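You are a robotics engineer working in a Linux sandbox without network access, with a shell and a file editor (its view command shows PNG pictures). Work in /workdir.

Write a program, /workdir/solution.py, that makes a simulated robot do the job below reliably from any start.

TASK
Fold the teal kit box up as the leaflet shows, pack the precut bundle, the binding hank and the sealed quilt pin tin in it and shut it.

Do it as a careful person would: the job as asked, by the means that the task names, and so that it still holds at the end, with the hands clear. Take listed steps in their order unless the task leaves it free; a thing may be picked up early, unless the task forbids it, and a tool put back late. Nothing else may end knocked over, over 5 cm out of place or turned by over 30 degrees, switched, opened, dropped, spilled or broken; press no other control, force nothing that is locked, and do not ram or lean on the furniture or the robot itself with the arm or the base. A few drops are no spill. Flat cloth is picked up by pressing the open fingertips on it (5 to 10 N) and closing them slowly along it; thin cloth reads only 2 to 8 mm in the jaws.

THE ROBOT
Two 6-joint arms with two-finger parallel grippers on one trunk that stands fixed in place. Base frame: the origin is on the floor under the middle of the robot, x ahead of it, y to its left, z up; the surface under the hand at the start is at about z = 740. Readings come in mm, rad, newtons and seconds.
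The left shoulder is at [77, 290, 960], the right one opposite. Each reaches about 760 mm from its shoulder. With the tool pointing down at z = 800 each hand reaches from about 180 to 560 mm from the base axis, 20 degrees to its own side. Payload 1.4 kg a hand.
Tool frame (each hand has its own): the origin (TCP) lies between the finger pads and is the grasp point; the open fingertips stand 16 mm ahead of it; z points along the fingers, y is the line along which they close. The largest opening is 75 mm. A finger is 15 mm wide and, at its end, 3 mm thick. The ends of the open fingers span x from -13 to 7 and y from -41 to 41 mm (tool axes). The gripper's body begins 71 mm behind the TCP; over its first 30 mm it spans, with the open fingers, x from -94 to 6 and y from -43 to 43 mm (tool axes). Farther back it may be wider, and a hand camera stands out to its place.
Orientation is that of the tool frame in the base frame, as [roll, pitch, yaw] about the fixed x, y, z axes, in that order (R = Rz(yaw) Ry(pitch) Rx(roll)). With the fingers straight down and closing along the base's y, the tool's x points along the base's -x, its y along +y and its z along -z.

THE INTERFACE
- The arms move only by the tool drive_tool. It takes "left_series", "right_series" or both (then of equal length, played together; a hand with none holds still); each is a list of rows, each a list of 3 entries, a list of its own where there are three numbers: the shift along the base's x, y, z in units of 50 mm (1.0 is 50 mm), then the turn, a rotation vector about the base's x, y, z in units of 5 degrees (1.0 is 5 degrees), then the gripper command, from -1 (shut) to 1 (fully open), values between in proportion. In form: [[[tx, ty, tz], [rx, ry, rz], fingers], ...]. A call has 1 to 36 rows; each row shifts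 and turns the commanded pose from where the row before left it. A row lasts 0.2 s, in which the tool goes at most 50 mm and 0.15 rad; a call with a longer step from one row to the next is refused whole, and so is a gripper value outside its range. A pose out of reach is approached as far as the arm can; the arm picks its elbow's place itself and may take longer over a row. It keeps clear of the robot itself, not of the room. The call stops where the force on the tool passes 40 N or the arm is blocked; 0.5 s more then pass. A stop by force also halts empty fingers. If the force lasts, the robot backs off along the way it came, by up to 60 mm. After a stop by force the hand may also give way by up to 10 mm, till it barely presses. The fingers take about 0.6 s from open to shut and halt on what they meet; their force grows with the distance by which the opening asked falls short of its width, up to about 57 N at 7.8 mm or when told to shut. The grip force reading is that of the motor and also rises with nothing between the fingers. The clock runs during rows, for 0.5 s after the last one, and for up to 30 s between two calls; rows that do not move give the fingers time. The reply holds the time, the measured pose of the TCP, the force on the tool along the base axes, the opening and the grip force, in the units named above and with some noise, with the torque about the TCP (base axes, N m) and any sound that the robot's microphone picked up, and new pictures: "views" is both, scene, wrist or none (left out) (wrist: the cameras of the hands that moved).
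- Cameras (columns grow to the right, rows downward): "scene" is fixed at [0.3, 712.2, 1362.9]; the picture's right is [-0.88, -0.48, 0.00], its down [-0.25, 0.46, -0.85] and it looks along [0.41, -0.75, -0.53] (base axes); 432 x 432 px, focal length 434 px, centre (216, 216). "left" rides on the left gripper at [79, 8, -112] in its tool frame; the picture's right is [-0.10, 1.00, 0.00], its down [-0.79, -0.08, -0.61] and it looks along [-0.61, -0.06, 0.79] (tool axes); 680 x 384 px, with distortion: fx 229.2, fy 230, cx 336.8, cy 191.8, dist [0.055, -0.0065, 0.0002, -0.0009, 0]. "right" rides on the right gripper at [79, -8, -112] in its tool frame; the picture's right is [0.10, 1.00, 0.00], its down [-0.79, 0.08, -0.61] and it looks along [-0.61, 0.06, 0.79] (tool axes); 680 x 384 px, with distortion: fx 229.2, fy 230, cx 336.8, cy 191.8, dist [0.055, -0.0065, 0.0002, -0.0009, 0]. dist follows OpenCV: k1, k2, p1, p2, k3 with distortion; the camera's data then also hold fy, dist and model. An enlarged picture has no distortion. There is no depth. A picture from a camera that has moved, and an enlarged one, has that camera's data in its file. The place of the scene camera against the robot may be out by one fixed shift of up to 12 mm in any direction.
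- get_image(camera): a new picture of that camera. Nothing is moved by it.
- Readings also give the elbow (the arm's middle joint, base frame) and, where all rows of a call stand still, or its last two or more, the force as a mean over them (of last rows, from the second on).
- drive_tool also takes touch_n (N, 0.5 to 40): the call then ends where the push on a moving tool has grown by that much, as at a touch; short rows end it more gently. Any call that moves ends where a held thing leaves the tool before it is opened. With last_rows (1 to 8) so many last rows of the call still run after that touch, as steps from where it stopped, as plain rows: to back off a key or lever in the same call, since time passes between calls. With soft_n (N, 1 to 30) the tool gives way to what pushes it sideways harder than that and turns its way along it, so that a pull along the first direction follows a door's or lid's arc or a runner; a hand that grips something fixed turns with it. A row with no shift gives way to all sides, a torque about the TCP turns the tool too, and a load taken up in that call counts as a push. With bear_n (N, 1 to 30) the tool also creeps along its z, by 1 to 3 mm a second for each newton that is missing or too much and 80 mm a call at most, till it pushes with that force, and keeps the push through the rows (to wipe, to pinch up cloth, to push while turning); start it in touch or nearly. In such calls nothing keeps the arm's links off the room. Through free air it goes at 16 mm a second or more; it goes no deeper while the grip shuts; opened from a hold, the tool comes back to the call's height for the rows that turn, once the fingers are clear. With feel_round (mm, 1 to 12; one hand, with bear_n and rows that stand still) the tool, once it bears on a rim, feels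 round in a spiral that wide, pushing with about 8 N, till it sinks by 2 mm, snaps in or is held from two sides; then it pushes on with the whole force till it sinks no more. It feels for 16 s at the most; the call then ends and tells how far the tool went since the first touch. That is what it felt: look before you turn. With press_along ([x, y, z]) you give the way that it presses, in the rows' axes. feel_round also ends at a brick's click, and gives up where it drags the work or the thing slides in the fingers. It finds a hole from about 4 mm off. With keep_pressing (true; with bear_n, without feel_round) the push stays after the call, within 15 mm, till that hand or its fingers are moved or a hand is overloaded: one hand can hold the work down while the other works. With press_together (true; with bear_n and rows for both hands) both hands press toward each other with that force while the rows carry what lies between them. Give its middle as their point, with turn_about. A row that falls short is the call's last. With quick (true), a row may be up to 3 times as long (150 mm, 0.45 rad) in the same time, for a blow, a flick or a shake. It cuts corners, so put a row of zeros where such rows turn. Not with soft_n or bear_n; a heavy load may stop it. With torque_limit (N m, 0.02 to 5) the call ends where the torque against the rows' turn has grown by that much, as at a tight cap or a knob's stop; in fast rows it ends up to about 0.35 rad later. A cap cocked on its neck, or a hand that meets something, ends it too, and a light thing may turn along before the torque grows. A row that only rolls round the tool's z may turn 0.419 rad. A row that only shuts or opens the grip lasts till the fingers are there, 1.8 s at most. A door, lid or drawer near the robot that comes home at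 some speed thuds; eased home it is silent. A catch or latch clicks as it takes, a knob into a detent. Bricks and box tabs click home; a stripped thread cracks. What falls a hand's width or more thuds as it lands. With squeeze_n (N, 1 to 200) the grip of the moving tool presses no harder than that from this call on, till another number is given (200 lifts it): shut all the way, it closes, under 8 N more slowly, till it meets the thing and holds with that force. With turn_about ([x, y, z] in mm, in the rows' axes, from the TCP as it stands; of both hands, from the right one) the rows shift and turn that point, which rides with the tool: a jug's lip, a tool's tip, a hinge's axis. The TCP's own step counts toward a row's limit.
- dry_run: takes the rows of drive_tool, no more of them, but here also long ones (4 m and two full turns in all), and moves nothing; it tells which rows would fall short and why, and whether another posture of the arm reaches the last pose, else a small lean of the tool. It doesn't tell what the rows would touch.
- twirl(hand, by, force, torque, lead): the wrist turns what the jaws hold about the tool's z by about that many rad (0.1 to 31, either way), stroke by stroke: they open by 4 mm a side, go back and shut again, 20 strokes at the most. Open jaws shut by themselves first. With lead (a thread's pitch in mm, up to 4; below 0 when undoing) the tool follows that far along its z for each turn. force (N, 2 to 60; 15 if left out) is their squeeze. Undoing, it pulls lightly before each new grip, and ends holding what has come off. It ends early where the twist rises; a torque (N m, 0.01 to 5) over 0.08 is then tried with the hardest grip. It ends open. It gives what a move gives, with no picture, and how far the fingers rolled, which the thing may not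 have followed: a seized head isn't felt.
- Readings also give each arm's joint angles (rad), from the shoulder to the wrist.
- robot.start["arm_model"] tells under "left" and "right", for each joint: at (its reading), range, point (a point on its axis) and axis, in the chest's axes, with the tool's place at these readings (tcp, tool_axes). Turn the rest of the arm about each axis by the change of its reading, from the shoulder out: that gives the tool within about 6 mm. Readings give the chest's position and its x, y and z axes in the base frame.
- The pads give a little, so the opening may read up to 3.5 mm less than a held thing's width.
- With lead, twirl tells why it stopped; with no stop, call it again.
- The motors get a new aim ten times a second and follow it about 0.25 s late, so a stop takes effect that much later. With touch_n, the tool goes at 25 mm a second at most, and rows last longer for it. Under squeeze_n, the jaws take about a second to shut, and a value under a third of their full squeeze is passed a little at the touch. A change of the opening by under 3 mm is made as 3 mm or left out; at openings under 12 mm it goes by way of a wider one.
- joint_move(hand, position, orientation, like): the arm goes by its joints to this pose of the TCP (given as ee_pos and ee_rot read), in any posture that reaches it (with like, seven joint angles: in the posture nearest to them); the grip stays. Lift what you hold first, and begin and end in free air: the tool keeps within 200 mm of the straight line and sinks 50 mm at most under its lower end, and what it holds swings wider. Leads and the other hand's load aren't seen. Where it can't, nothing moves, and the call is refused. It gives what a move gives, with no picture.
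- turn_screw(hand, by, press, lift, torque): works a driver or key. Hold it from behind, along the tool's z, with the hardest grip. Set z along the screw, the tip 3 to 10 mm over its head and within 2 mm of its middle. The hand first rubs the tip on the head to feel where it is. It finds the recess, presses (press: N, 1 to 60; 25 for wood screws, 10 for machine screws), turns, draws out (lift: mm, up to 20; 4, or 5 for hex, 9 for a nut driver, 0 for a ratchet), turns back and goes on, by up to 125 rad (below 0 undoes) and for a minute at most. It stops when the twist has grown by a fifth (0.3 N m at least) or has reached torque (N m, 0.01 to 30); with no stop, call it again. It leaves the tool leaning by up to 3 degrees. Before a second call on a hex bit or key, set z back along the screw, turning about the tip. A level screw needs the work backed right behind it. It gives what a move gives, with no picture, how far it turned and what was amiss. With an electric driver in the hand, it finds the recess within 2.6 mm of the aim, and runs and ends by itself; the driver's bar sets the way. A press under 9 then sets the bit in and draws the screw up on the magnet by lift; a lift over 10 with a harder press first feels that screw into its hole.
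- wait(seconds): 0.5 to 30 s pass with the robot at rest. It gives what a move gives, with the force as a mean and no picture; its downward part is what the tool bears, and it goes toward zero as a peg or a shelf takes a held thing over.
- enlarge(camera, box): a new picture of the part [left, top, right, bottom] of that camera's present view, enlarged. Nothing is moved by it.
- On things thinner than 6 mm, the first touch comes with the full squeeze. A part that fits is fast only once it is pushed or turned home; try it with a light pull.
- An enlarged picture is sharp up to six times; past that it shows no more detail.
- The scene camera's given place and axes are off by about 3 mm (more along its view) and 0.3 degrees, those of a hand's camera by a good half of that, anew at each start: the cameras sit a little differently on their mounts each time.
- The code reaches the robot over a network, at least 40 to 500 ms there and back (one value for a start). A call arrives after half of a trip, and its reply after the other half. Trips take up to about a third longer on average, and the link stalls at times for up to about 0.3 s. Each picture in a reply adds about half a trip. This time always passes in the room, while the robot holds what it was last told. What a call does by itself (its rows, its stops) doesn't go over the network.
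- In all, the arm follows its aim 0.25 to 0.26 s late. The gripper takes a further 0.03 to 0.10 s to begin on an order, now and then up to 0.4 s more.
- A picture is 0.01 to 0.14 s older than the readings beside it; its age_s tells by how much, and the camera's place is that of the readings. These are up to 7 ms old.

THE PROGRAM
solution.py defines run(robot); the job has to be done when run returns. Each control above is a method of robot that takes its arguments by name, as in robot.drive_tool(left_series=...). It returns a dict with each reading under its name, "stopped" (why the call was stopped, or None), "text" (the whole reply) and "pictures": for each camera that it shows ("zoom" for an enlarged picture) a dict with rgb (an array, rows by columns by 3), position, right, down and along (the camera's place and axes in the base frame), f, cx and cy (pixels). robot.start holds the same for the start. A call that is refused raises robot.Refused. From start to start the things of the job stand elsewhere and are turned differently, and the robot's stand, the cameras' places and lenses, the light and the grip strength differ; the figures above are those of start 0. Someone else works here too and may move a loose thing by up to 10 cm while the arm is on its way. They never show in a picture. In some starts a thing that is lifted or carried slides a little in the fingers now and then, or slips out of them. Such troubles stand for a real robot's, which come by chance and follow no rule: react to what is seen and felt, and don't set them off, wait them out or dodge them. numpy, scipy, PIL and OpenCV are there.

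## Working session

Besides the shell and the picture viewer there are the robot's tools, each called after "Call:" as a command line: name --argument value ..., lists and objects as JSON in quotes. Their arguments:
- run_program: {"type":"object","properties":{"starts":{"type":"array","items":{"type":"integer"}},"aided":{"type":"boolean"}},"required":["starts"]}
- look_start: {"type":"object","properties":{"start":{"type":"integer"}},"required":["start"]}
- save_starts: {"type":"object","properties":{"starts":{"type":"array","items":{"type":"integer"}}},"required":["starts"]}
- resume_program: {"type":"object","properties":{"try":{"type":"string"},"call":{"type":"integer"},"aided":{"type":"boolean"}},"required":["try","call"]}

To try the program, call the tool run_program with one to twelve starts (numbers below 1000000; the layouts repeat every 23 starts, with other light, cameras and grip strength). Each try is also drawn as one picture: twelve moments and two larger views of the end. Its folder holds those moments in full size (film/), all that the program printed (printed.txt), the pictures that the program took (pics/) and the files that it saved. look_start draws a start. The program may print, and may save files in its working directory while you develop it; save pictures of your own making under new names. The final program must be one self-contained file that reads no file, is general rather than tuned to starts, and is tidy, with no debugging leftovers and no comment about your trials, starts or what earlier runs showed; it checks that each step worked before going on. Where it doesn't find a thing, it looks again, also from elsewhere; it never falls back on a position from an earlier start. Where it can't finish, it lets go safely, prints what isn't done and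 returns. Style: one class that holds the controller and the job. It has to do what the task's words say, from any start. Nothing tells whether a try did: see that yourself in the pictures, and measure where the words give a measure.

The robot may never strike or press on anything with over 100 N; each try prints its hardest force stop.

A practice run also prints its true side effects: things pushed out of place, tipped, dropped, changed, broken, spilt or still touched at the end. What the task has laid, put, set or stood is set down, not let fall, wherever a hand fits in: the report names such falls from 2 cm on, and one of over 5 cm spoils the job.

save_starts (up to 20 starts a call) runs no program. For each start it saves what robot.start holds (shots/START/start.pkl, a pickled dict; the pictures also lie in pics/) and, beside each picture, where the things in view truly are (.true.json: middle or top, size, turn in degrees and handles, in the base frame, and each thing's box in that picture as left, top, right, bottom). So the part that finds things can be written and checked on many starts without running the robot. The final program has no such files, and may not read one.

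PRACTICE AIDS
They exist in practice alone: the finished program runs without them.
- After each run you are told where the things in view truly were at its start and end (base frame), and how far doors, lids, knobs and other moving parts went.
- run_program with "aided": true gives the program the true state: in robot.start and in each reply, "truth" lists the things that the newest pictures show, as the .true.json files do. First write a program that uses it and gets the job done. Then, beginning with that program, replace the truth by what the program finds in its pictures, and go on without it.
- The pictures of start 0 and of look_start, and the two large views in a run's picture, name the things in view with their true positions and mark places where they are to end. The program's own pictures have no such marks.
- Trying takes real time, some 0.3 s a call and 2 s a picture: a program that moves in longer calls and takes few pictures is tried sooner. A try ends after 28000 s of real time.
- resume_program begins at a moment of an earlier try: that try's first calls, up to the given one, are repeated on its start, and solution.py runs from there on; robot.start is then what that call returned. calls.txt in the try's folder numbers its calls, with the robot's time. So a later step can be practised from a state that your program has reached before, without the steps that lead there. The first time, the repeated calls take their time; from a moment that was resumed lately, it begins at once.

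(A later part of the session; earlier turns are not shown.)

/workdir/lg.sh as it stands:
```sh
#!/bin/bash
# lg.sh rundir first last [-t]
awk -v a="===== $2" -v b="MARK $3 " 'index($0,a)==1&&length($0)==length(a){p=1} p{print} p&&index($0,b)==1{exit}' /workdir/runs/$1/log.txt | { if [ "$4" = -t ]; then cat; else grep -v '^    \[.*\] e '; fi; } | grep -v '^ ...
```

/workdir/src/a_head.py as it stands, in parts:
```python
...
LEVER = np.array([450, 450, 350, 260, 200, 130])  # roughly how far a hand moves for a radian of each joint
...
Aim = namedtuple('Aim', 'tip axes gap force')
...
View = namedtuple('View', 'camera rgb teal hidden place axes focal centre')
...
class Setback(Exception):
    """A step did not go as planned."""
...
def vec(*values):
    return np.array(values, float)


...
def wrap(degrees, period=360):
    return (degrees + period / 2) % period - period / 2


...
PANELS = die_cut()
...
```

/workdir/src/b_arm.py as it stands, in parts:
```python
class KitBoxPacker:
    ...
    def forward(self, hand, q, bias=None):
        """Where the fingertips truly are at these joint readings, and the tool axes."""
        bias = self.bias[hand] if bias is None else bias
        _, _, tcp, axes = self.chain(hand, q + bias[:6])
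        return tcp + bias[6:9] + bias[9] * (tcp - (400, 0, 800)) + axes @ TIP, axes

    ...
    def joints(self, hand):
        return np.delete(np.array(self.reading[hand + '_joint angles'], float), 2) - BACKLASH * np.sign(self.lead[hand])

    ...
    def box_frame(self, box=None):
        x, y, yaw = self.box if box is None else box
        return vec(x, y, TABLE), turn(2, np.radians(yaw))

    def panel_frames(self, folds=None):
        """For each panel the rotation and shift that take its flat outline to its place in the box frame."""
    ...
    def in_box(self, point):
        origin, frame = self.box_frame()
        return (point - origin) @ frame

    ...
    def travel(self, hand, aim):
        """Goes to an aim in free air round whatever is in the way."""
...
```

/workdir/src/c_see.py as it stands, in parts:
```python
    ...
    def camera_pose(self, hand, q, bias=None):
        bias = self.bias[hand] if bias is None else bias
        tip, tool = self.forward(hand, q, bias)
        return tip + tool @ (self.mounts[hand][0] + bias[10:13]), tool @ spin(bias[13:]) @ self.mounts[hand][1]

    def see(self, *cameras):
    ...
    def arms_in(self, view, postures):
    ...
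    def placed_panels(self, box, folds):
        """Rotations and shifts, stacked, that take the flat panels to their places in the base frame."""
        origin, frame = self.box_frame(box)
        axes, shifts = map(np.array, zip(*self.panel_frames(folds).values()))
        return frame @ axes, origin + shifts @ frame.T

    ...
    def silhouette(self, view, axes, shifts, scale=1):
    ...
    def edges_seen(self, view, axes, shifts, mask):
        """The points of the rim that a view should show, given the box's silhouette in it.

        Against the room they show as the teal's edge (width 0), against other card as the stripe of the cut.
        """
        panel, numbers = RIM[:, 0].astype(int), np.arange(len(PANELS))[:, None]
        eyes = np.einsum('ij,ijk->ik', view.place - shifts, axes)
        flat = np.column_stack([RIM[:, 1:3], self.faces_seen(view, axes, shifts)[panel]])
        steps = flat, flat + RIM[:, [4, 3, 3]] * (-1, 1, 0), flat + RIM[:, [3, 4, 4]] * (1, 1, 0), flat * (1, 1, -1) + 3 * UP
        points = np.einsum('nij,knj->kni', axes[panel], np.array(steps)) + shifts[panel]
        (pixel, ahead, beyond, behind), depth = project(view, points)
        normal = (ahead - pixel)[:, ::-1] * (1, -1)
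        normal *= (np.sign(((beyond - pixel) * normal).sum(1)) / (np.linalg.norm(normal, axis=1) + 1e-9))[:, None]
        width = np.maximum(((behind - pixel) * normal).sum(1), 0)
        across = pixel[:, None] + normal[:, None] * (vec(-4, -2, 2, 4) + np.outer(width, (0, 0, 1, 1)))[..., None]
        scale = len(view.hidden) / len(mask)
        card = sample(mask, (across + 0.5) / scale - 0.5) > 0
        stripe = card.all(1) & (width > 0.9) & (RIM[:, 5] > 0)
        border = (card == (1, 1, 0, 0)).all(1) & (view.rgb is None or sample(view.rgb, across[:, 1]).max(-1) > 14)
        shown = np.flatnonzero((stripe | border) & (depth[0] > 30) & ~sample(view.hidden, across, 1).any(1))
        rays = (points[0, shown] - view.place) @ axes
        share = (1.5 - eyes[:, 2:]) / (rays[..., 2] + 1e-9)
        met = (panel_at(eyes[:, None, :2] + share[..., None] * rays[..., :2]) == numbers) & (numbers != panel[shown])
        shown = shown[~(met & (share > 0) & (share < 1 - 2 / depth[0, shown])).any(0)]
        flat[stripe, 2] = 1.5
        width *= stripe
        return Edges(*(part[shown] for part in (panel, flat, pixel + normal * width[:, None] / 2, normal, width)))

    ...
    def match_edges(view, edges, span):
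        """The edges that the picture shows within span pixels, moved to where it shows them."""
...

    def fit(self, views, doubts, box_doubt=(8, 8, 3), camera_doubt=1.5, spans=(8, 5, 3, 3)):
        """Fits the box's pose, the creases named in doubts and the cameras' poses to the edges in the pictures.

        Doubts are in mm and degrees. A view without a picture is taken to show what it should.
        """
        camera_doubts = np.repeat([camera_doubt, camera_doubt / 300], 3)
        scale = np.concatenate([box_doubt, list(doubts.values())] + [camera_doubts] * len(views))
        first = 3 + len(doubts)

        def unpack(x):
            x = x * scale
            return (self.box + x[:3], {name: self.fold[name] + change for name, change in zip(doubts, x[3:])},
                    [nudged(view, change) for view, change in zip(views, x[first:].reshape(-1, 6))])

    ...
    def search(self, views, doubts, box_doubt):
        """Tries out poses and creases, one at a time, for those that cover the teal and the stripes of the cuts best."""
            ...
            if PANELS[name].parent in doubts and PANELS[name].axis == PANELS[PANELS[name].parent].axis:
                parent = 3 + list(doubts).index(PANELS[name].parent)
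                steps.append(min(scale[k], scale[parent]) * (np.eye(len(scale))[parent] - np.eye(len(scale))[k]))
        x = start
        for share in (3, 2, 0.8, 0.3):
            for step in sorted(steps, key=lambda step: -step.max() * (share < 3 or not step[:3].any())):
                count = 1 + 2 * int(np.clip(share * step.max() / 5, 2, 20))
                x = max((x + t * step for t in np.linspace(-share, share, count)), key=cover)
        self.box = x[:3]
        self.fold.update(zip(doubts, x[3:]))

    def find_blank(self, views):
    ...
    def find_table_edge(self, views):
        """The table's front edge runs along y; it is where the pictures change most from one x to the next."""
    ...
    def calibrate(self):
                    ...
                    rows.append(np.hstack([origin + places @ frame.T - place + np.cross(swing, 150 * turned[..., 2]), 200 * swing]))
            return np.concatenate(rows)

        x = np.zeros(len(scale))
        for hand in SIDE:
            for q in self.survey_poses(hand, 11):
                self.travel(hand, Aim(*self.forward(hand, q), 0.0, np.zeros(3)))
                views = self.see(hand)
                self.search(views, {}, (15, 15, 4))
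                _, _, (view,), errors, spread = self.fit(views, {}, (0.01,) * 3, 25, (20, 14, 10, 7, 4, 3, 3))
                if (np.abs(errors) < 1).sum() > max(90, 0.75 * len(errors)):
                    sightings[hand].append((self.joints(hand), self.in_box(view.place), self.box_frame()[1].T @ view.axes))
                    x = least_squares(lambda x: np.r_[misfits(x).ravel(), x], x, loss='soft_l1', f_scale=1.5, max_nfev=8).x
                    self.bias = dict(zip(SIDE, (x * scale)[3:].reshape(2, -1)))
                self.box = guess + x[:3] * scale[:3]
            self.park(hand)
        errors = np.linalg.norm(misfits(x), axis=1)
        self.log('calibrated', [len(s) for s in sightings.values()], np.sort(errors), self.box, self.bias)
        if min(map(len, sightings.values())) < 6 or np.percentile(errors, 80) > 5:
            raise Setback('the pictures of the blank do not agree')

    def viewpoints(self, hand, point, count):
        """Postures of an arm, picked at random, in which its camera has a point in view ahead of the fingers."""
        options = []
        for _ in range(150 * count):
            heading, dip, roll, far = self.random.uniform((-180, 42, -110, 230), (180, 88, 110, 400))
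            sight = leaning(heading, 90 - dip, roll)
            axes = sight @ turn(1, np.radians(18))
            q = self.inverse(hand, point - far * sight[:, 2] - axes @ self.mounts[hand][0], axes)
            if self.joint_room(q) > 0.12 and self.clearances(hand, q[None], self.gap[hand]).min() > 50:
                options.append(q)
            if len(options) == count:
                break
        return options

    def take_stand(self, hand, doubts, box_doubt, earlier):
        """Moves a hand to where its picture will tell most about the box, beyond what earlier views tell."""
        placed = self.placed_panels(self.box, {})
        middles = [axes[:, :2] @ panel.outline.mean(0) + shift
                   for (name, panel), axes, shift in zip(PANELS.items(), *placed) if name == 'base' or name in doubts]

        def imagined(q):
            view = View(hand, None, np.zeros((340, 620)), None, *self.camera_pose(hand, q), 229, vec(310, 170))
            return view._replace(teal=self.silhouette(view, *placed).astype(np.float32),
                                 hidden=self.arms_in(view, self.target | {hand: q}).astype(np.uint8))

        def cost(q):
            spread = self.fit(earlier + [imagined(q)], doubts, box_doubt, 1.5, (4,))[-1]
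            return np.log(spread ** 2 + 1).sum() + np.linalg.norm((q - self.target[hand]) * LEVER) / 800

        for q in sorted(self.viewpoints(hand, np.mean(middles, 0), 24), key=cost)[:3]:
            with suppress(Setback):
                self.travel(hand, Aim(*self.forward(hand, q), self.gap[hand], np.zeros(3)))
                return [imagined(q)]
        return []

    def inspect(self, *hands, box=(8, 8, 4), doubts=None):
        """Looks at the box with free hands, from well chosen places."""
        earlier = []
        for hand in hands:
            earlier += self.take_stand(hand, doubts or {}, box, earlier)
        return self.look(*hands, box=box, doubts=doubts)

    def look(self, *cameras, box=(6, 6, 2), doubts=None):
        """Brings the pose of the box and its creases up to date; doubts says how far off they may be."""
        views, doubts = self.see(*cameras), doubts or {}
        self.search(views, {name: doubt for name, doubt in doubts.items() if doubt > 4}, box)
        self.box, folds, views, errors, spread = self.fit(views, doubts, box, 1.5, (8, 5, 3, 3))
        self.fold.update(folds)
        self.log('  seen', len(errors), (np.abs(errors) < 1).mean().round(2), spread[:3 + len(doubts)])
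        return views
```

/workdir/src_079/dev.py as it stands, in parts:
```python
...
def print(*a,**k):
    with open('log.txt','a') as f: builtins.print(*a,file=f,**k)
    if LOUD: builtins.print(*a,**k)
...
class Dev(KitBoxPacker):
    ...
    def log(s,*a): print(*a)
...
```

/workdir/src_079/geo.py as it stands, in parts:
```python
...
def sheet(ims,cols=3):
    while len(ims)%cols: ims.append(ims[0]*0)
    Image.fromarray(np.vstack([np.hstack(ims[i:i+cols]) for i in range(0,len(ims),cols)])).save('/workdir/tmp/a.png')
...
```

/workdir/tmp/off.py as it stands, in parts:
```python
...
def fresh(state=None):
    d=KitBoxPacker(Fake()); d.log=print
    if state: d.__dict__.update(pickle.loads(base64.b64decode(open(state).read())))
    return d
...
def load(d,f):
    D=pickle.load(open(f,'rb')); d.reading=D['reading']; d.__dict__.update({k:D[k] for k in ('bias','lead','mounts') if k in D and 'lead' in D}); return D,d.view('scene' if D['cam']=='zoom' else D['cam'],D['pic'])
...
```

```bash
cd /workdir && grep MARK runs/076_start19/log.txt; cat tmp/off.py tmp/vis.py tmp/v2.py; cat dry.py | head -60
```

```text
MARK cal 57 t=121
MARK lid 99 t=191
MARK pose 114 t=218
MARK front0 131 t=262
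MARK back0 154 t=309
MARK back 188 t=359
MARK front 222 t=423
MARK turned 234 t=448
MARK rears 277 t=508
MARK rside 338 t=580
MARK swap 355 t=614
MARK lears 400 t=681
MARK lside 446 t=735
MARK lwing 476 t=789
MARK swap2 487 t=817
MARK rwing 516 t=863
MARK tuck 533 t=895
MARK shut 576 t=956
import sys,glob,pickle,base64
src=''.join(open(f).read() for f in sorted(glob.glob('/workdir/src/[a-d]_*.py')))
exec(src)
np.set_printoptions(precision=1,suppress=True,linewidth=200)
class Fake:
    start=pickle.load(open('/workdir/shots/19/start.pkl','rb'))
def fresh(state=None):
    d=KitBoxPacker(Fake()); d.log=print
    if state: d.__dict__.update(pickle.loads(base64.b64decode(open(state).read())))
    return d
from PIL import Image
def load(d,f):
    D=pickle.load(open(f,'rb')); d.reading=D['reading']; d.__dict__.update({k:D[k] for k in ('bias','lead','mounts') if k in D and 'lead' in D}); return D,d.view('scene' if D['cam']=='zoom' else D['cam'],D['pic'])
def overlay(d,v,box,folds,k=1):
    im=cv2.resize(v.rgb,None,fx=k,fy=k); A,S=d.placed_panels(box,folds); h=cv2.resize(v.hidden,None,fx=k,fy=k)>0; im[h]=im[h]*.6+vec(60,0,60)
    for p,a,s,z in zip(PANELS.values(),A,S,d.faces_seen(v,A,S)):
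        u,dep=project(v,p.outline@a[:,:2].T+s+z*a[:,2])
        if dep.min()>15: cv2.polylines(im,[np.round(((u+.5)*k-.5)*8).astype('i4')],True,(255,255,0),1,cv2.LINE_AA,3)
    for u in d.match_rim(v,A,S,3)[2]: cv2.circle(im,tuple(np.round((u+.5)*k-.5).astype(int).tolist()),1,(255,0,0),-1)
    return im
def sheet(ims,cols=2,w=None):
    if w: ims=[cv2.resize(i,(w,i.shape[0]*w//i.shape[1]),interpolation=cv2.INTER_AREA) for i in ims]
    H=max(i.shape[0] for i in ims); ims=[np.pad(i,((0,H-i.shape[0]),(0,0),(0,0))) for i in ims]
    while len(ims)%cols: ims.append(ims[0]*0)
    Image.fromarray(np.vstack([np.hstack(ims[i:i+cols]) for i in range(0,len(ims),cols)])).save('/workdir/tmp/a.png')
exec(open('/workdir/tmp/off.py').read())
import time,os
TRUE={'front wall':'front','back wall':'back','lid':'lid','tuck flap':'tuck'}
for s_ in SIDE:
    for a_,b_ in (('front ear','front ear'),('back ear','back ear'),('outer wall','outer'),('wall top','top'),('inner wall','inner'),('lid wing','wing')): TRUE[f'{s_} {a_}']=f'{s_} {b_}'
def abbr(n): return ''.join(w[0] for w in n.split()) if ' ' in n else n
def case(d,f):
    D,v=load(d,f); n=int(os.path.basename(f)[1:4]); nxt=[g for k in (1,2) for g in glob.glob(os.path.dirname(f)+f'/p{n+k:03d}_scene.pkl')]
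    seen=set(D['seen']); tf=dict(D['tfold']); tb=D['tbox']
    if nxt: E=pickle.load(open(nxt[0],'rb')); tf=dict(E['tfold']); seen|=set(E['seen']); tb=E['tbox']
    d.gap=D['gap']; v=d.view(D['cam'],D['pic']); tf['base']=0.
    return D,v,tb,tf,{TRUE.get(x.replace('teal kit box ','')) for x in seen}
def overlay(d,v,box,folds,k=1):
    im=cv2.resize(v.rgb,None,fx=k,fy=k); A,S=d.placed_panels(box,folds); h=cv2.resize(v.hidden,None,fx=k,fy=k)>0; im[h]=im[h]*.6+vec(60,0,60)
    E=d.edges_seen(v,A,S,d.silhouette(v,A,S))
    for u,w in zip(E.pixel,E.width): cv2.circle(im,tuple(np.round((u+.5)*k-.5).astype(int).tolist()),1,(255,0,255) if w else (255,60,0),-1)
    return im
exec(open('/workdir/tmp/vis.py').read())
import sys
from multiprocessing import Pool
d=fresh()
files=[f for f in sorted(glob.glob('/workdir/runs/07[69]_*/p*_[lr]*.pkl')) if (lambda n:glob.glob(os.path.dirname(f)+f'/p{n+1:03d}_scene.pkl')+glob.glob(os.path.dirname(f)+f'/p{n+2:03d}_scene.pkl'))(int(os.path.basename(f)[1:4])) and int(os.path.basename(f)[1:4])>28]
def one(k):
    f=files[k]; rng=np.random.default_rng(k+int(sys.argv[1])); D,v,tb,tf,seen=case(d,f)
    if tf['back']<20: return None
    d.box=tb+(5,-2,0); d.fold=dict(tf); F0=d.fit([v],{n:4 for n in PANELS if n!='base'},(6,6,2))
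    if F0.found.sum()<.6*F0.expected.sum() or F0.found.sum()<80: return (f,None,F0.found.sum(),F0.expected.sum())
    vis=[n for n,c in zip(PANELS,F0.expected) if c>=10 and n!='base' and n in seen and not n.endswith(('top','inner','outer'))]
    big=list(rng.choice(vis,min(2,len(vis)),replace=False)); ds={n:5 for n in vis+['back','lid','front']}
    for n in ds: d.fold[n]+=rng.uniform(-7,7)
    for n in big: ds[n]=40 if 'ear' in n or 'wing' in n else 22; d.fold[n]=np.clip(tf[n]+rng.uniform(-1.6,1.6)*ds[n],-60 if 'ear' in n else -20,130)
    d.box=F0.box+rng.uniform(-1,1,3)*(16,16,7); p=dict(d.fold); t=time.time()
    d.search([v],ds,(10,10,4)); F=d.fit([v],ds,(10,10,4))
    e={n:F.folds[n]-tf[n] for n in vis}; w=max(e,key=lambda n:abs(e[n])); i=list(PANELS).index(w)
    return (f,F.box-F0.box,F.found.sum()/max(1,F.expected.sum()),w,e[w],tf[w],p[w],F.found[i],F.expected[i],F.spread[3+list(ds).index(w)],time.time()-t)
with Pool(2) as P: R=[r for r in P.map(one,range(len(files))) if r]
print('skipped',[(r[0][14:-4],int(r[2]),int(r[3])) for r in R if r[1] is None]); R=[r for r in R if r[1] is not None]
ok=[r for r in R if abs(r[4])<7 and np.abs(r[1]).max()<3]
print(len(ok),'of',len(R),'quality ok',np.percentile([r[2] for r in ok],(0,10,50)).round(2).tolist(),'time',np.mean([r[-1] for r in R]))
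for r in R:
    if not any(r is o for o in ok): print(r[0][14:-4],r[1],'q=%.2f %s err %.0f true %.0f prior %.0f %d/%d sd %.0f'%r[2:-1])
# runs solution.py without physics: checks reach and routes
import sys,pickle,os,numpy as np
os.makedirs('/workdir/tmp/dry',exist_ok=True); os.chdir('/workdir/tmp/dry')
G={'__name__':'x'}; exec(compile(open('/workdir/solution.py').read(),'solution.py','exec'),G); A=G['Aided']; K=G['KitBoxPacker']
V='-v' in sys.argv
def play(s,paths,free=False,**o):
    for h,p in paths.items():
        Q=np.array([x[0] for x in p]); room=min(s.joint_room(q) for q in Q); C=s.clearances(h,Q,max(x[1] for x in p)); C[:,1,s.spheres(h,Q[:1],0)[1]<30]=99; c=C.min((0,2)).round()
        s.target[h],s.gap[h],s.force[h]=p[-1]; s.command[h]=p[-1][0]
        if V or room<.08 or c[1:].min()<0: print('   ',sys._getframe(2).f_code.co_name,sys._getframe(2).f_lineno,h,len(p),s.in_box(s.tip(h)).round(),'room %.2f'%room,c)
A.play=play; A.joints=lambda s,h:s.target[h] if hasattr(s,'target') and h in s.target else np.delete(np.array(s.reading[h+'_joint angles'],float),2)
A.look=lambda s,*a,**k:[]; A.note=lambda s,*a,**k:None; A.call=lambda s,*a,**k:s.reading; A.show=lambda *a:None; A.trace=lambda *a:None; A.angles=lambda *a:None; A.zoom=lambda *a,**k:None; A.mark=lambda s,n:print('mark',n); A.take=lambda *a:None; A.resume_exactly=lambda s,h:s.adrift.discard(h); A.log=lambda s,*a:None if a and a[0] in('resync','      ') else print(*a); A.DRY=True
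class R: Refused=RuntimeError; start=pickle.load(open('/workdir/shots/19/start.pkl','rb'))
G['run'](R()); print('dry ok')
```

```bash
cd /workdir; ls runs | tail -20
```

```text
075_start1
075_start16
075_start19
075_start7
076_start0
076_start1
076_start16
076_start19
076_start21
076_start7
077_start7
078_start7
079_start0
079_start10
079_start12
079_start16
079_start2
079_start21
079_start6
079_start7
```

```bash
cd /workdir && for s in 21 7 10 12; do echo "## $s"; W=120 ./lg.sh 079_start$s carry carry | grep -v '^ *\[' | head -24; done
```

```text
## 21
===== carry
width 2.8
carried l p=[-55 224.8 79 ] err=[-2.9 -15.9 0.4] F=[0 0 0] w=2.8
look [431.1 -36.4 -35.6] [47.1 -43.4 14.4] 
oracle [384 7 -50] 7 front=2 back=1 lid=1 tuck=-1 lo=-1 rfe=1 rt=1
width 2.3
carried l p=[-51.7 240.6 78.1] err=[0.4 -0.1 -0.5] F=[0 0 0] w=2.3
look [434.4 -10.5 -33.1] [-2.6 12.5 4.9] 
oracle [437 -23 -38] 6 lid=1 tuck=-1 ro=0
width 2.3
carried l p=[-52.3 238.6 78.5] err=[-0.2 -2 -0.1] F=[0 0 0] w=2.3
look [434.5 -45.9 -38.4] [0.5 -4.9 0.6] 
oracle [434 -41 -39] 4 back=3 lid=3 lfe=1 lo=-1
 print('=====',n); S[n](); d.mark(n); done.append(f'{n}@{d.calls}')
 ~~~~^^
 return dict(cal=cal,rock=d.rock_blank,carry=lambda:d.carry_blank(vec(456,-25,-32)),walls=d.start_walls,back=d.finish_ba
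 ~~~~~~~~~~~~~^^^^^^^^^^^^^^^^^^
 raise Setback('the blank does not follow the hand')
<run_path>.Setback: the blank does not follow the hand

## 7
===== carry
width 2.9
carried l p=[-52.4 239.8 78.8] err=[-0.3 -0.9 0.2] F=[0 0 0] w=2.5
look [439 -33.4 -34.2] [49 -37.4 13.8] 
oracle [390 4 -48] 6 back=1 lid=0 tuck=-1 lfe=-1? lo=-1 rfe=1 rt=1
width 2.2
carried l p=[-53.2 241.4 76.4] err=[-1.1 0.8 -2.2] F=[0 0 0] w=2.2
look [448.6 -21.5 -39.7] [15.6 -0.5 -2.7] 
oracle [433 -21 -37] 6 front=1 tuck=-1 lfe=0 lo=-1 ro=0?
## 10
===== carry
width 3.1
carried l p=[-52.4 238.5 79.4] err=[-0.3 -2.1 0.8] F=[0 0 0] w=2.3
look [426.1 -26.5 -33.7] [43.1 -30.5 16.3] 
oracle [383 4 -50] 7 back=1 lid=1 tuck=-1 rfe=1 rt=1 ri=1
width 2.3
carried l p=[-51.6 243.9 79.1] err=[0.6 3.3 0.5] F=[0 0 0] w=2.3
look [438.2 -19 -37 ] [4.2 3 1 ] 
oracle [434 -22 -38] 6 lid=1 tuck=-1 ro=0 rt=1
## 12
===== carry
width 2.9
carried l p=[-55 221.7 80 ] err=[-2.9 -18.9 1.4] F=[0 0 0] w=2.9
look [434.4 -26.7 -37.7] [45.4 -29.7 13.3] 
oracle [389 3 -51] 7 front=1 lid=1 tuck=-1 lo=-0 rfe=1 rt=1
width 2.2
carried l p=[-51.5 241.5 79.7] err=[0.7 0.8 1.1] F=[0 0 0] w=2.2
look [465.2 -8.4 -37.2] [27.2 18.6 1.8] 
oracle [438 -27 -39] 6 back=1 lid=1 tuck=-1 ro=0
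```

```bash
cd /workdir && python3 - <<'EOF'
import re
p='src/c_see.py'; s=open(p).read()
s=s.replace("""                _, _, (view,), errors, spread = self.fit(views, {}, (0.01,) * 3, 25, (20, 14, 10, 7, 4, 3, 3))
                if (np.abs(errors) < 1).sum() > max(90, 0.75 * len(errors)):
                    sightings[hand].append((self.joints(hand), self.in_box(view.place), self.box_frame()[1].T @ view.axes))
""","""                fit = self.fit(views, {}, (0.01,) * 3, 25, (20, 14, 10, 7, 4, 3, 3))
                if fit.found.sum() > max(90, 0.75 * fit.expected.sum()):
                    view, = fit.views
                    sightings[hand].append((self.joints(hand), self.in_box(view.place), self.box_frame()[1].T @ view.axes))
""")
i=s.index("    def take_stand(")
s=s[:i]+'''    def take_stand(self, hand, doubts, box_doubt, earlier):
        """Moves a hand to where its picture will tell most about the box, beyond what earlier views tell."""
        middles = [axes[:, :2] @ panel.outline.mean(0) + shift
                   for (name, panel), axes, shift in zip(PANELS.items(), *self.placed_panels(self.box, {}))
                   if name == 'base' or name in doubts]

        def imagined(q):
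            view = View(hand, None, None, np.zeros((340, 620), np.uint8), *self.camera_pose(hand, q), 229, vec(310, 170))
            return view._replace(hidden=self.arms_in(view, self.target | {hand: q}).astype(np.uint8))

        def cost(q):
            fit = self.fit(earlier + [imagined(q)], doubts, box_doubt, spans=(4,))
            repeats = sum(np.exp(-np.linalg.norm(view.place - fit.views[-1].place) / 80) for view in earlier)
            return np.log(fit.spread ** 2 + 1).sum() + np.linalg.norm((q - self.target[hand]) * LEVER) / 800 + 3 * repeats

        for q in sorted(self.viewpoints(hand, np.mean(middles, 0), 30), key=cost)[:3]:
            with suppress(Setback):
                return self.travel(hand, Aim(*self.forward(hand, q), self.gap[hand], np.zeros(3)))

    def match(self, views, doubts, box_doubt):
        """The best fit to some views; where it is poor, the search is widened."""
        lifted = [name for name, (axes, _) in self.panel_frames({'base': 0}).items() if axes[2, 2] < 0.997]
        doubts, fits = doubts | {name: 4 for name in lifted if name not in doubts}, []
        for widen in (1, 3):
            start = self.search(views, {name: min(widen * doubt, 45) for name, doubt in doubts.items() if widen * doubt > 4},
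                                widen * np.array(box_doubt))
            fits.append(self.fit(views, doubts, box_doubt, start=start))
            if fits[-1].found.sum() > 0.8 * fits[-1].expected.sum():
                break
        return max(fits, key=lambda fit: fit.found.sum() - 0.5 * fit.expected.sum())

    def look(self, *hands, box=(6, 6, 3), doubts=None, stay=False):
        """Brings the pose of the box and its creases up to date, with the cameras of free hands.

        Doubts say how far off they may be. The hands go from one viewpoint to another until the pictures agree;
        with stay, the first pictures are taken from where they are.
        """
        views, doubts = [], doubts or {}
        for attempt in range(4):
            for hand in hands:
                if attempt or not stay:
                    self.take_stand(hand, doubts, box, views)
                views += self.see(hand)
            fit = self.match(views, doubts, box)
            agrees = fit.found.sum() > max(50, (0.74 - 0.04 * attempt) * fit.expected.sum())
            unsure = [name for name, spread in zip(doubts, fit.spread[3:]) if doubts[name] >= 10 and (
                spread > 4 or fit.found[list(PANELS).index(name)] < 0.5 * fit.expected[list(PANELS).index(name)])]
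            self.log('  seen', fit.found.sum(), fit.expected.sum(), fit.spread[:3 + len(doubts)], unsure)
            if agrees and fit.spread[:3].max() < 2.5 and (not unsure or attempt > 1):
                self.box = vec(*fit.box[:2], wrap(fit.box[2]))
                self.fold.update(fit.folds)
                return views
        raise Setback('the box is not to be made out in the pictures')
'''
s=s.replace("""    def fit(self, views, doubts, box_doubt=(8, 8, 3), camera_doubt=1.5, spans=(8, 5, 3, 3)):""","""    def fit(self, views, doubts, box_doubt, camera_doubt=1.5, spans=(8, 5, 3, 3), start=None):""")
s=s.replace("""        Doubts are in mm and degrees. A view without a picture is taken to show what it should.
        \"\"\"
""","""        Doubts are in mm and degrees. It sets out from start, a pose and creases, or from what is known.
        A view without a picture is taken to show what it should.
        \"\"\"
        pose, angles = start or (self.box, self.fold)
""")
s=s.replace("""            return (self.box + x[:3], {name: self.fold[name] + change for name, change in zip(doubts, x[3:])},""","""            return (pose + x[:3], {name: angles[name] + change for name, change in zip(doubts, x[3:])},""")
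s=s.replace("""        self.box = x[:3]
        self.fold.update(zip(doubts, x[3:]))
""","""        return x[:3], self.fold | dict(zip(doubts, x[3:]))
""")
s=s.replace("""                self.search(views, {}, (15, 15, 4))
""","""                self.box = self.search(views, {}, (15, 15, 4))[0]
""")
s=s.replace("(-180, 42, -110, 230), (180, 88, 110, 400)","(-180, 42, -110, 200), (180, 88, 110, 350)")
open(p,'w').write(s)
EOF
grep -n "self.look\|self.inspect\|d\.look\|d\.inspect" src/d_*.py src/chain.py | cut -c1-170
```

```text
src/d_fold.py:48:            self.look('left', 'right', box=(12, 12, 6))
src/d_fold.py:118:            self.inspect('right', box=(10, 10, 4))
src/d_fold.py:144:        self.inspect('left', 'right', doubts={'front': 8, 'back': 10, 'lid': 8, 'tuck': 6})
src/d_fold.py:148:        self.look('left', box=(3, 3, 2))
src/d_fold.py:159:        self.inspect('left', doubts={'back': 12, 'lid': 8, 'left wing': 8, 'left back ear': 12, 'right back ear': 12})
src/d_fold.py:165:        self.inspect('right', doubts={'front': 8}, box=(3, 3, 2))
src/d_fold.py:175:        self.inspect('right', doubts={'front': 30})
src/chain.py:8:        d.calibrate(); views=d.look('left','right'); d.find_table_edge(views); print('edge',d.table_edge)
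src/chain.py:11:        d.inspect('right',box=(5,5,3),doubts={'back':8,'lid':5,'right back ear':12,'right front ear':12})
src/chain.py:13:        d.fold_ear(h,'back'); d.fold_ear(h,'front'); d.inspect(h,box=(3,3,2),doubts={'back':10,'lid':5,h+' back ear':12,h+' front ear':12})
src/chain.py:18:        d.let_go_box(OTHER[h]); d.park(OTHER[h]); d.inspect(h,box=(5,5,3),doubts={'lid':5}|ds); d.take_box(h); d.move(40,**{h:d.front_grip(h,88,15)})
src/chain.py:20:        d.shift_box('right',vec(428,0,-90)); d.move(40,right=d.front_grip('right',88,15)); d.inspect('left',box=(4,4,2),doubts={'lid':5,'left wing':10}); 
src/chain.py:21:    def look_lid(): d.inspect('right',box=(3,3,2),doubts={'lid':6,'tuck':10})
src/chain.py:23:        turned=turned,rears=lambda:ears('right'),rside=lambda:side('right'),swap=lambda:(swap('right'),d.inspect('left',box=(3,3,2),doubts={'left back ear
src/chain.py:24:        lwing=wing1,swap2=lambda:swap('left'),rwing=lambda:d.fold_wing('right'),tuck=lambda:(d.bend_tuck(),look_lid()),shut=lambda:(d.shut_lid(),d.inspect
```

```bash
cd /workdir && cat > tmp/v3.py <<'EOF'
exec(open('/workdir/tmp/vis.py').read())
d=fresh()
for run in sorted(glob.glob('/workdir/runs/079_*')):
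    out=[]
    for f in sorted(glob.glob(run+'/p0[0-2]*_[lr]*.pkl'))[2:24]:
        D,v=load(d,f); d.box=D['box']; d.fold=dict.fromkeys(PANELS,0.)
        d.box=d.search([v],{},(15,15,4))[0]; F=d.fit([v],{},(.01,)*3,25,(20,14,10,7,4,3,3))
        out.append('%d/%.2f'%(F.found.sum(),F.found.sum()/F.expected.sum()))
    print(run[-7:],' '.join(o.replace('0.','.') for o in out))
    e=[]
    for f in sorted(glob.glob(run+'/p0[0-2]*_[lr]*.pkl'))[24:26]:
        D,v=load(d,f); e.append(v)
    d.find_table_edge(e); print('   edge',d.table_edge,[l for l in open(run+'/log.txt') if l.startswith('edge')])
EOF
python3 tmp/v3.py
```

```text
_start0 130/.82 92/.67 164/.86 153/.78 122/.77 126/.79 157/.93 162/.89 250/.84 115/.82 166/.86 175/.98 152/.86 159/.74 132/.86 152/.85 115/.69 185/.84 101/.87 174/.71 156/.84 124/.78
   edge 336.0 ['edge 337.0\n']
start10 97/.69 89/.67 196/.72 153/.76 162/.84 179/.89 158/.87 145/.98 137/.94 146/.92 170/.87 112/.71 177/.81 138/.70 149/.81 118/.69 150/.87 118/.86 162/.83 165/.94 106/.76 95/.83
   edge 231.0 ['edge 231.0\n']
start12 158/.91 173/.77 218/.82 191/.73 122/.65 194/.73 188/.77 166/.97 167/.88 136/.79 167/.76 127/.78 127/.85 88/.62 166/.67 140/.88 170/.79 131/.81 162/.82 144/.78 110/.70 144/.88
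   edge 272.0 ['edge 273.0\n']
start16 177/.90 128/.68 181/.68 103/.75 122/.64 157/.65 123/.83 135/.73 174/.79 78/.87 149/.86 163/.87 172/.87 145/.69 140/.81 157/.94 160/.84 165/.91 164/.70 120/.60 153/.96 203/.71
   edge 278.0 ['edge 279.0\n']
_start2 153/.86 155/.93 146/.64 89/.67 170/.75 139/.85 151/.93 145/.76 191/.98 78/.74 157/.88 171/.81 160/.83 113/.64 181/.68 142/.85 103/.70 152/.83 155/.87 200/.91 154/.88 206/.92
   edge 227.0 ['edge 229.0\n']
start21 161/.89 126/.72 176/.89 187/.86 130/.81 165/.77 179/.83 104/.76 129/.73 196/.81 168/.90 163/.82 102/.74 202/.80 159/.78 132/.75 117/.81 168/.88 144/.79 111/.83 185/.94 174/.90
   edge 273.0 ['edge 275.0\n']
_start6 148/.86 210/.80 92/.83 182/.84 138/.72 112/.78 150/.83 197/.76 161/.77 114/.72 158/.71 186/.89 156/.72 119/.73 170/.70 197/.67 154/.77 111/.74 187/.80 159/.87 167/.91 127/.93
   edge 322.0 ['edge 323.0\n']
_start7 120/.78 128/.91 155/.69 148/.99 133/.90 122/.92 189/.90 110/.81 179/.87 160/.87 126/.72 186/.93 161/.86 111/.87 194/.79 151/.77 82/.77 168/.80 144/.92 140/.86 98/.74 163/.82
   edge 231.0 ['edge 232.0\n']
```

```bash
cd /workdir && cat >> tmp/vis.py <<'EOF'
def ovfit(d,F,i=0,k=1.5):
    v=F.views[i]; im=cv2.resize(v.rgb,None,fx=k,fy=k); A,S=d.placed_panels(F.box,F.folds); h=cv2.resize(v.hidden,None,fx=k,fy=k)>0; im[h]=im[h]*.6+vec(60,0,60)
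    E=d.edges_seen(v,A,S,d.silhouette(v,A,S)); M=d.match_edges(v,E,3); good={tuple(f) for f,p,n in zip(M.flat,M.pixel,M.normal) if abs((p-E.pixel[np.flatnonzero((E.flat==f).all(1))[0]])@n)<1.5}
    for u,w,f in zip(E.pixel,E.width,E.flat): cv2.circle(im,tuple(np.round((u+.5)*k-.5).astype(int).tolist()),2,(255,255,0) if tuple(f) in good else (255,0,255) if w else (255,0,0),-1)
    return im
EOF
cat > tmp/v4.py <<'EOF'
exec(open('/workdir/tmp/vis.py').read())
d=fresh(); ims=[]
for run,k in (('16',19),('2',2),('12',13),('16',4)):
    f=sorted(glob.glob(f'/workdir/runs/079_start{run}/p0[0-2]*_[lr]*.pkl'))[2+k]
    D,v=load(d,f); d.box=D['box']; d.fold=dict.fromkeys(PANELS,0.)
    d.box=d.search([v],{},(15,15,4))[0]; F=d.fit([v],{},(.01,)*3,25,(20,14,10,7,4,3,3)); ims.append(ovfit(d,F,0,1.1))
sheet(ims)
EOF
python3 tmp/v4.py
```

```text
(no output)
```

View /workdir/tmp/a.png

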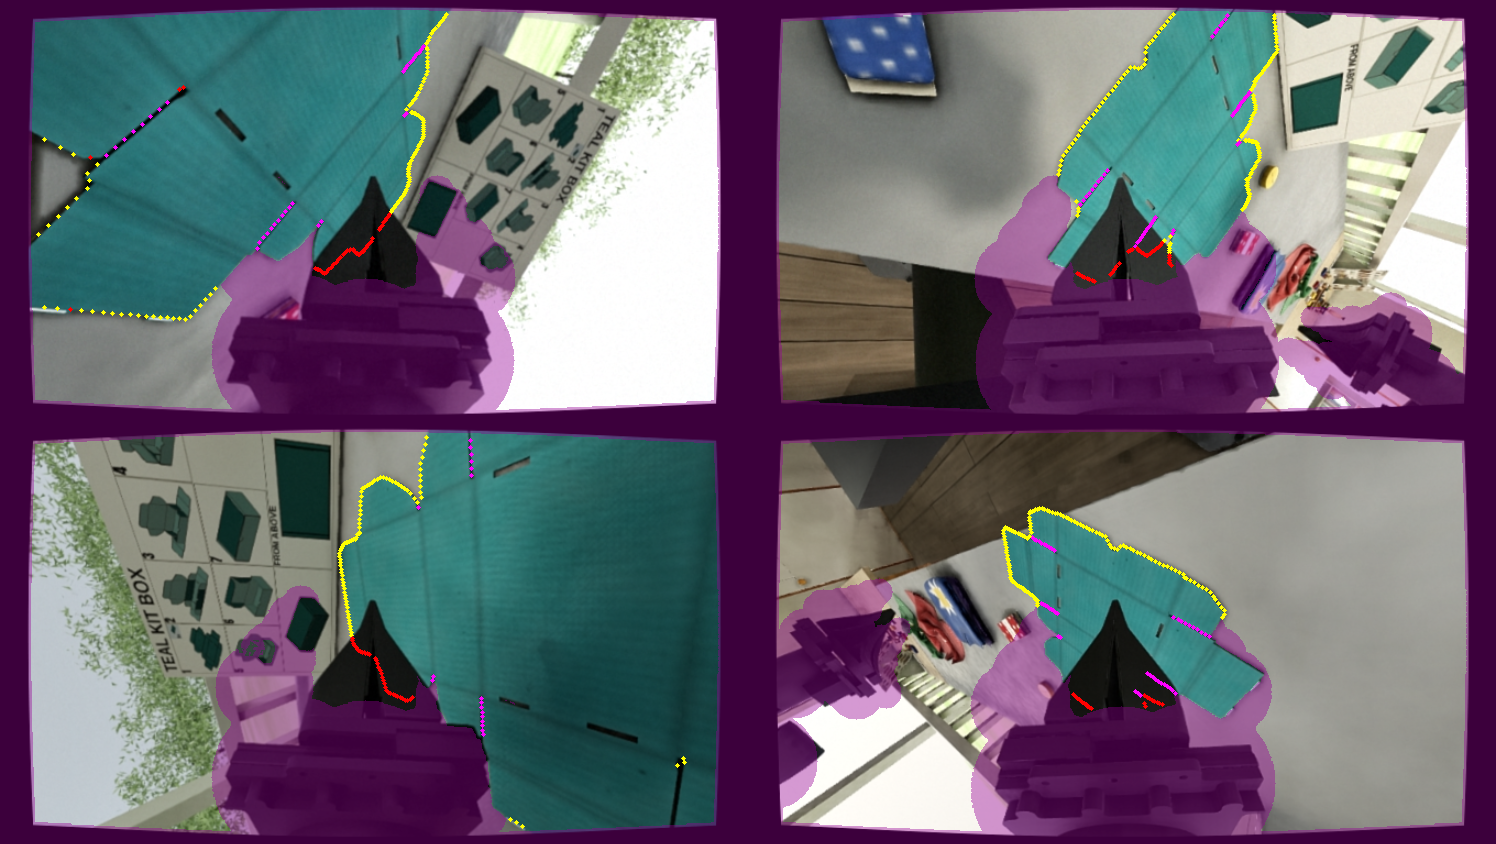

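```bash
cd /workdir && python3 - <<'EOF'
p='src/c_see.py'; s=open(p).read()
s=s.replace("""        rays = (points[0, shown] - view.place) @ axes
""","""        rays = (np.where(stripe[:, None], points[3] + 2 * (points[2] - points[0]), points[0])[shown] - view.place) @ axes
""")
s=s.replace("share < 1 - 2 / depth[0, shown]","share < 1 - 1 / depth[0, shown]")
open(p,'w').write(s)
p='tmp/off.py'; s=open(p).read()
s=s.replace("('bias','lead','mounts')","('bias','lead','mounts','gap')")
open(p,'w').write(s)
p='tmp/v2.py'; s=open(p).read()
s=s.replace("d.search([v],ds,(10,10,4)); F=d.fit([v],ds,(10,10,4))","F=d.match([v],ds,(10,10,4))")
open(p,'w').write(s)
EOF
sed -i 's/d.box=d.search(\[v\],{},(15,15,4))\[0\]/d.box=d.search([v],{},(15,15,4))[0]/' tmp/v3.py; python3 tmp/v3.py | grep -v edge; python3 tmp/v2.py 0
```

```text
_start0 178/.96 130/1.00 198/.99 204/.97 187/.98 131/.99 150/.99 183/.97 271/.98 138/.99 218/.99 220/.97 140/1.00 138/.96 162/1.00 146/.98 135/.95 198/.99 130/.98 213/1.00 181/.97 122/.95
start10 137/.99 82/.96 216/.92 224/.98 167/.99 220/.99 164/.99 161/.99 145/.97 148/1.00 170/.98 184/.99 206/1.00 178/.99 199/.96 141/.95 138/1.00 116/1.00 162/.99 176/.99 154/.99 81/.99
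start12 168/.98 193/.99 247/1.00 197/.97 182/.98 242/.99 175/.98 165/1.00 154/.99 157/.99 196/.99 164/.99 135/.99 83/.97 209/.99 146/.93 183/.98 184/.99 192/.98 135/.97 147/.98 177/.99
start16 185/.96 125/.97 214/.99 113/.98 210/.98 171/.98 135/.94 198/.94 231/.97 78/.97 143/.99 191/.95 176/.97 190/.87 141/.99 161/.96 159/.98 164/.98 215/.98 147/.96 160/.99 191/.97
_start2 205/.96 163/1.00 209/.99 127/.98 227/.98 145/.99 152/1.00 193/.99 191/.99 61/.94 170/.99 225/.97 144/1.00 108/1.00 187/.97 151/1.00 96/.95 173/.99 159/1.00 207/.98 205/.99 254/.98
start21 194/.98 142/.97 174/.99 187/1.00 182/.99 152/.98 188/.98 90/.93 164/.99 271/.99 176/.98 190/.99 96/.97 204/1.00 200/.99 187/.99 143/1.00 163/1.00 201/.97 89/1.00 188/1.00 198/.99
_start6 175/.98 208/.96 144/1.00 203/.99 195/.98 182/.97 169/.98 199/.97 215/.98 121/.94 162/.98 229/.99 151/.96 122/.98 230/.97 225/.98 148/.95 113/.97 234/.99 139/.99 208/.96 148/1.00
_start7 138/.98 235/.98 159/.91 152/1.00 163/.98 134/.95 160/.99 121/.99 172/.97 187/.99 173/.96 208/1.00 158/1.00 113/.98 205/.99 186/.98 74/1.00 170/.98 141/.99 194/.98 136/1.00 167/.99
skipped []
36 of 50 quality ok [0.82, 0.86, 0.95] time 0.690240912437439
076_start19/p063_right [ 0.1 -0.1  0.1] q=0.97 right front ear err -90 true 89 prior 50 10/10 sd 1
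076_start19/p083_left [-0.9  1.  -0.4] q=0.96 front err -9 true 89 prior 71 22/22 sd 1
076_start19/p126_left [ 7.2 -2.9  4.2] q=0.59 lid err 72 true 91 prior 111 17/31 sd 2
076_start19/p127_right [2.6 2.  0.6] q=0.75 front err 25 true 89 prior 86 34/71 sd 2
079_start0/p047_left [ 0.3 -1.1  0. ] q=0.84 left back ear err -11 true -32 prior -38 2/5 sd 5
079_start0/p049_right [ 1.6 -1.4 -0. ] q=0.94 right wing err 22 true 0 prior 55 16/26 sd 7
079_start0/p060_right [-0.6 -1.4  0.3] q=0.83 left wing err -65 true 1 prior -20 0/0 sd 40
079_start0/p094_left [ 4.3 -0.3 -0. ] q=0.82 front err -3 true 89 prior 91 12/14 sd 3
079_start10/p053_left [-1.  -0.7 -0. ] q=0.87 left back ear err 32 true -34 prior -60 14/18 sd 1
079_start10/p055_right [-0.4  0.7 -0. ] q=0.97 right wing err 16 true 0 prior -20 15/16 sd 7
079_start10/p059_right [ 4.2  4.5 -0.7] q=0.81 right back ear err 10 true -40 prior -34 8/8 sd 4
079_start10/p066_right [0.2 0.4 0.1] q=0.92 right front ear err 20 true -12 prior -9 4/12 sd 1
079_start12/p046_left [-1.   1.5  0.3] q=0.85 right wing err 135 true 0 prior 36 6/23 sd 2
079_start7/p049_right [-0.4  0.3 -0.1] q=0.98 right wing err 18 true 0 prior 60 10/13 sd 7
```

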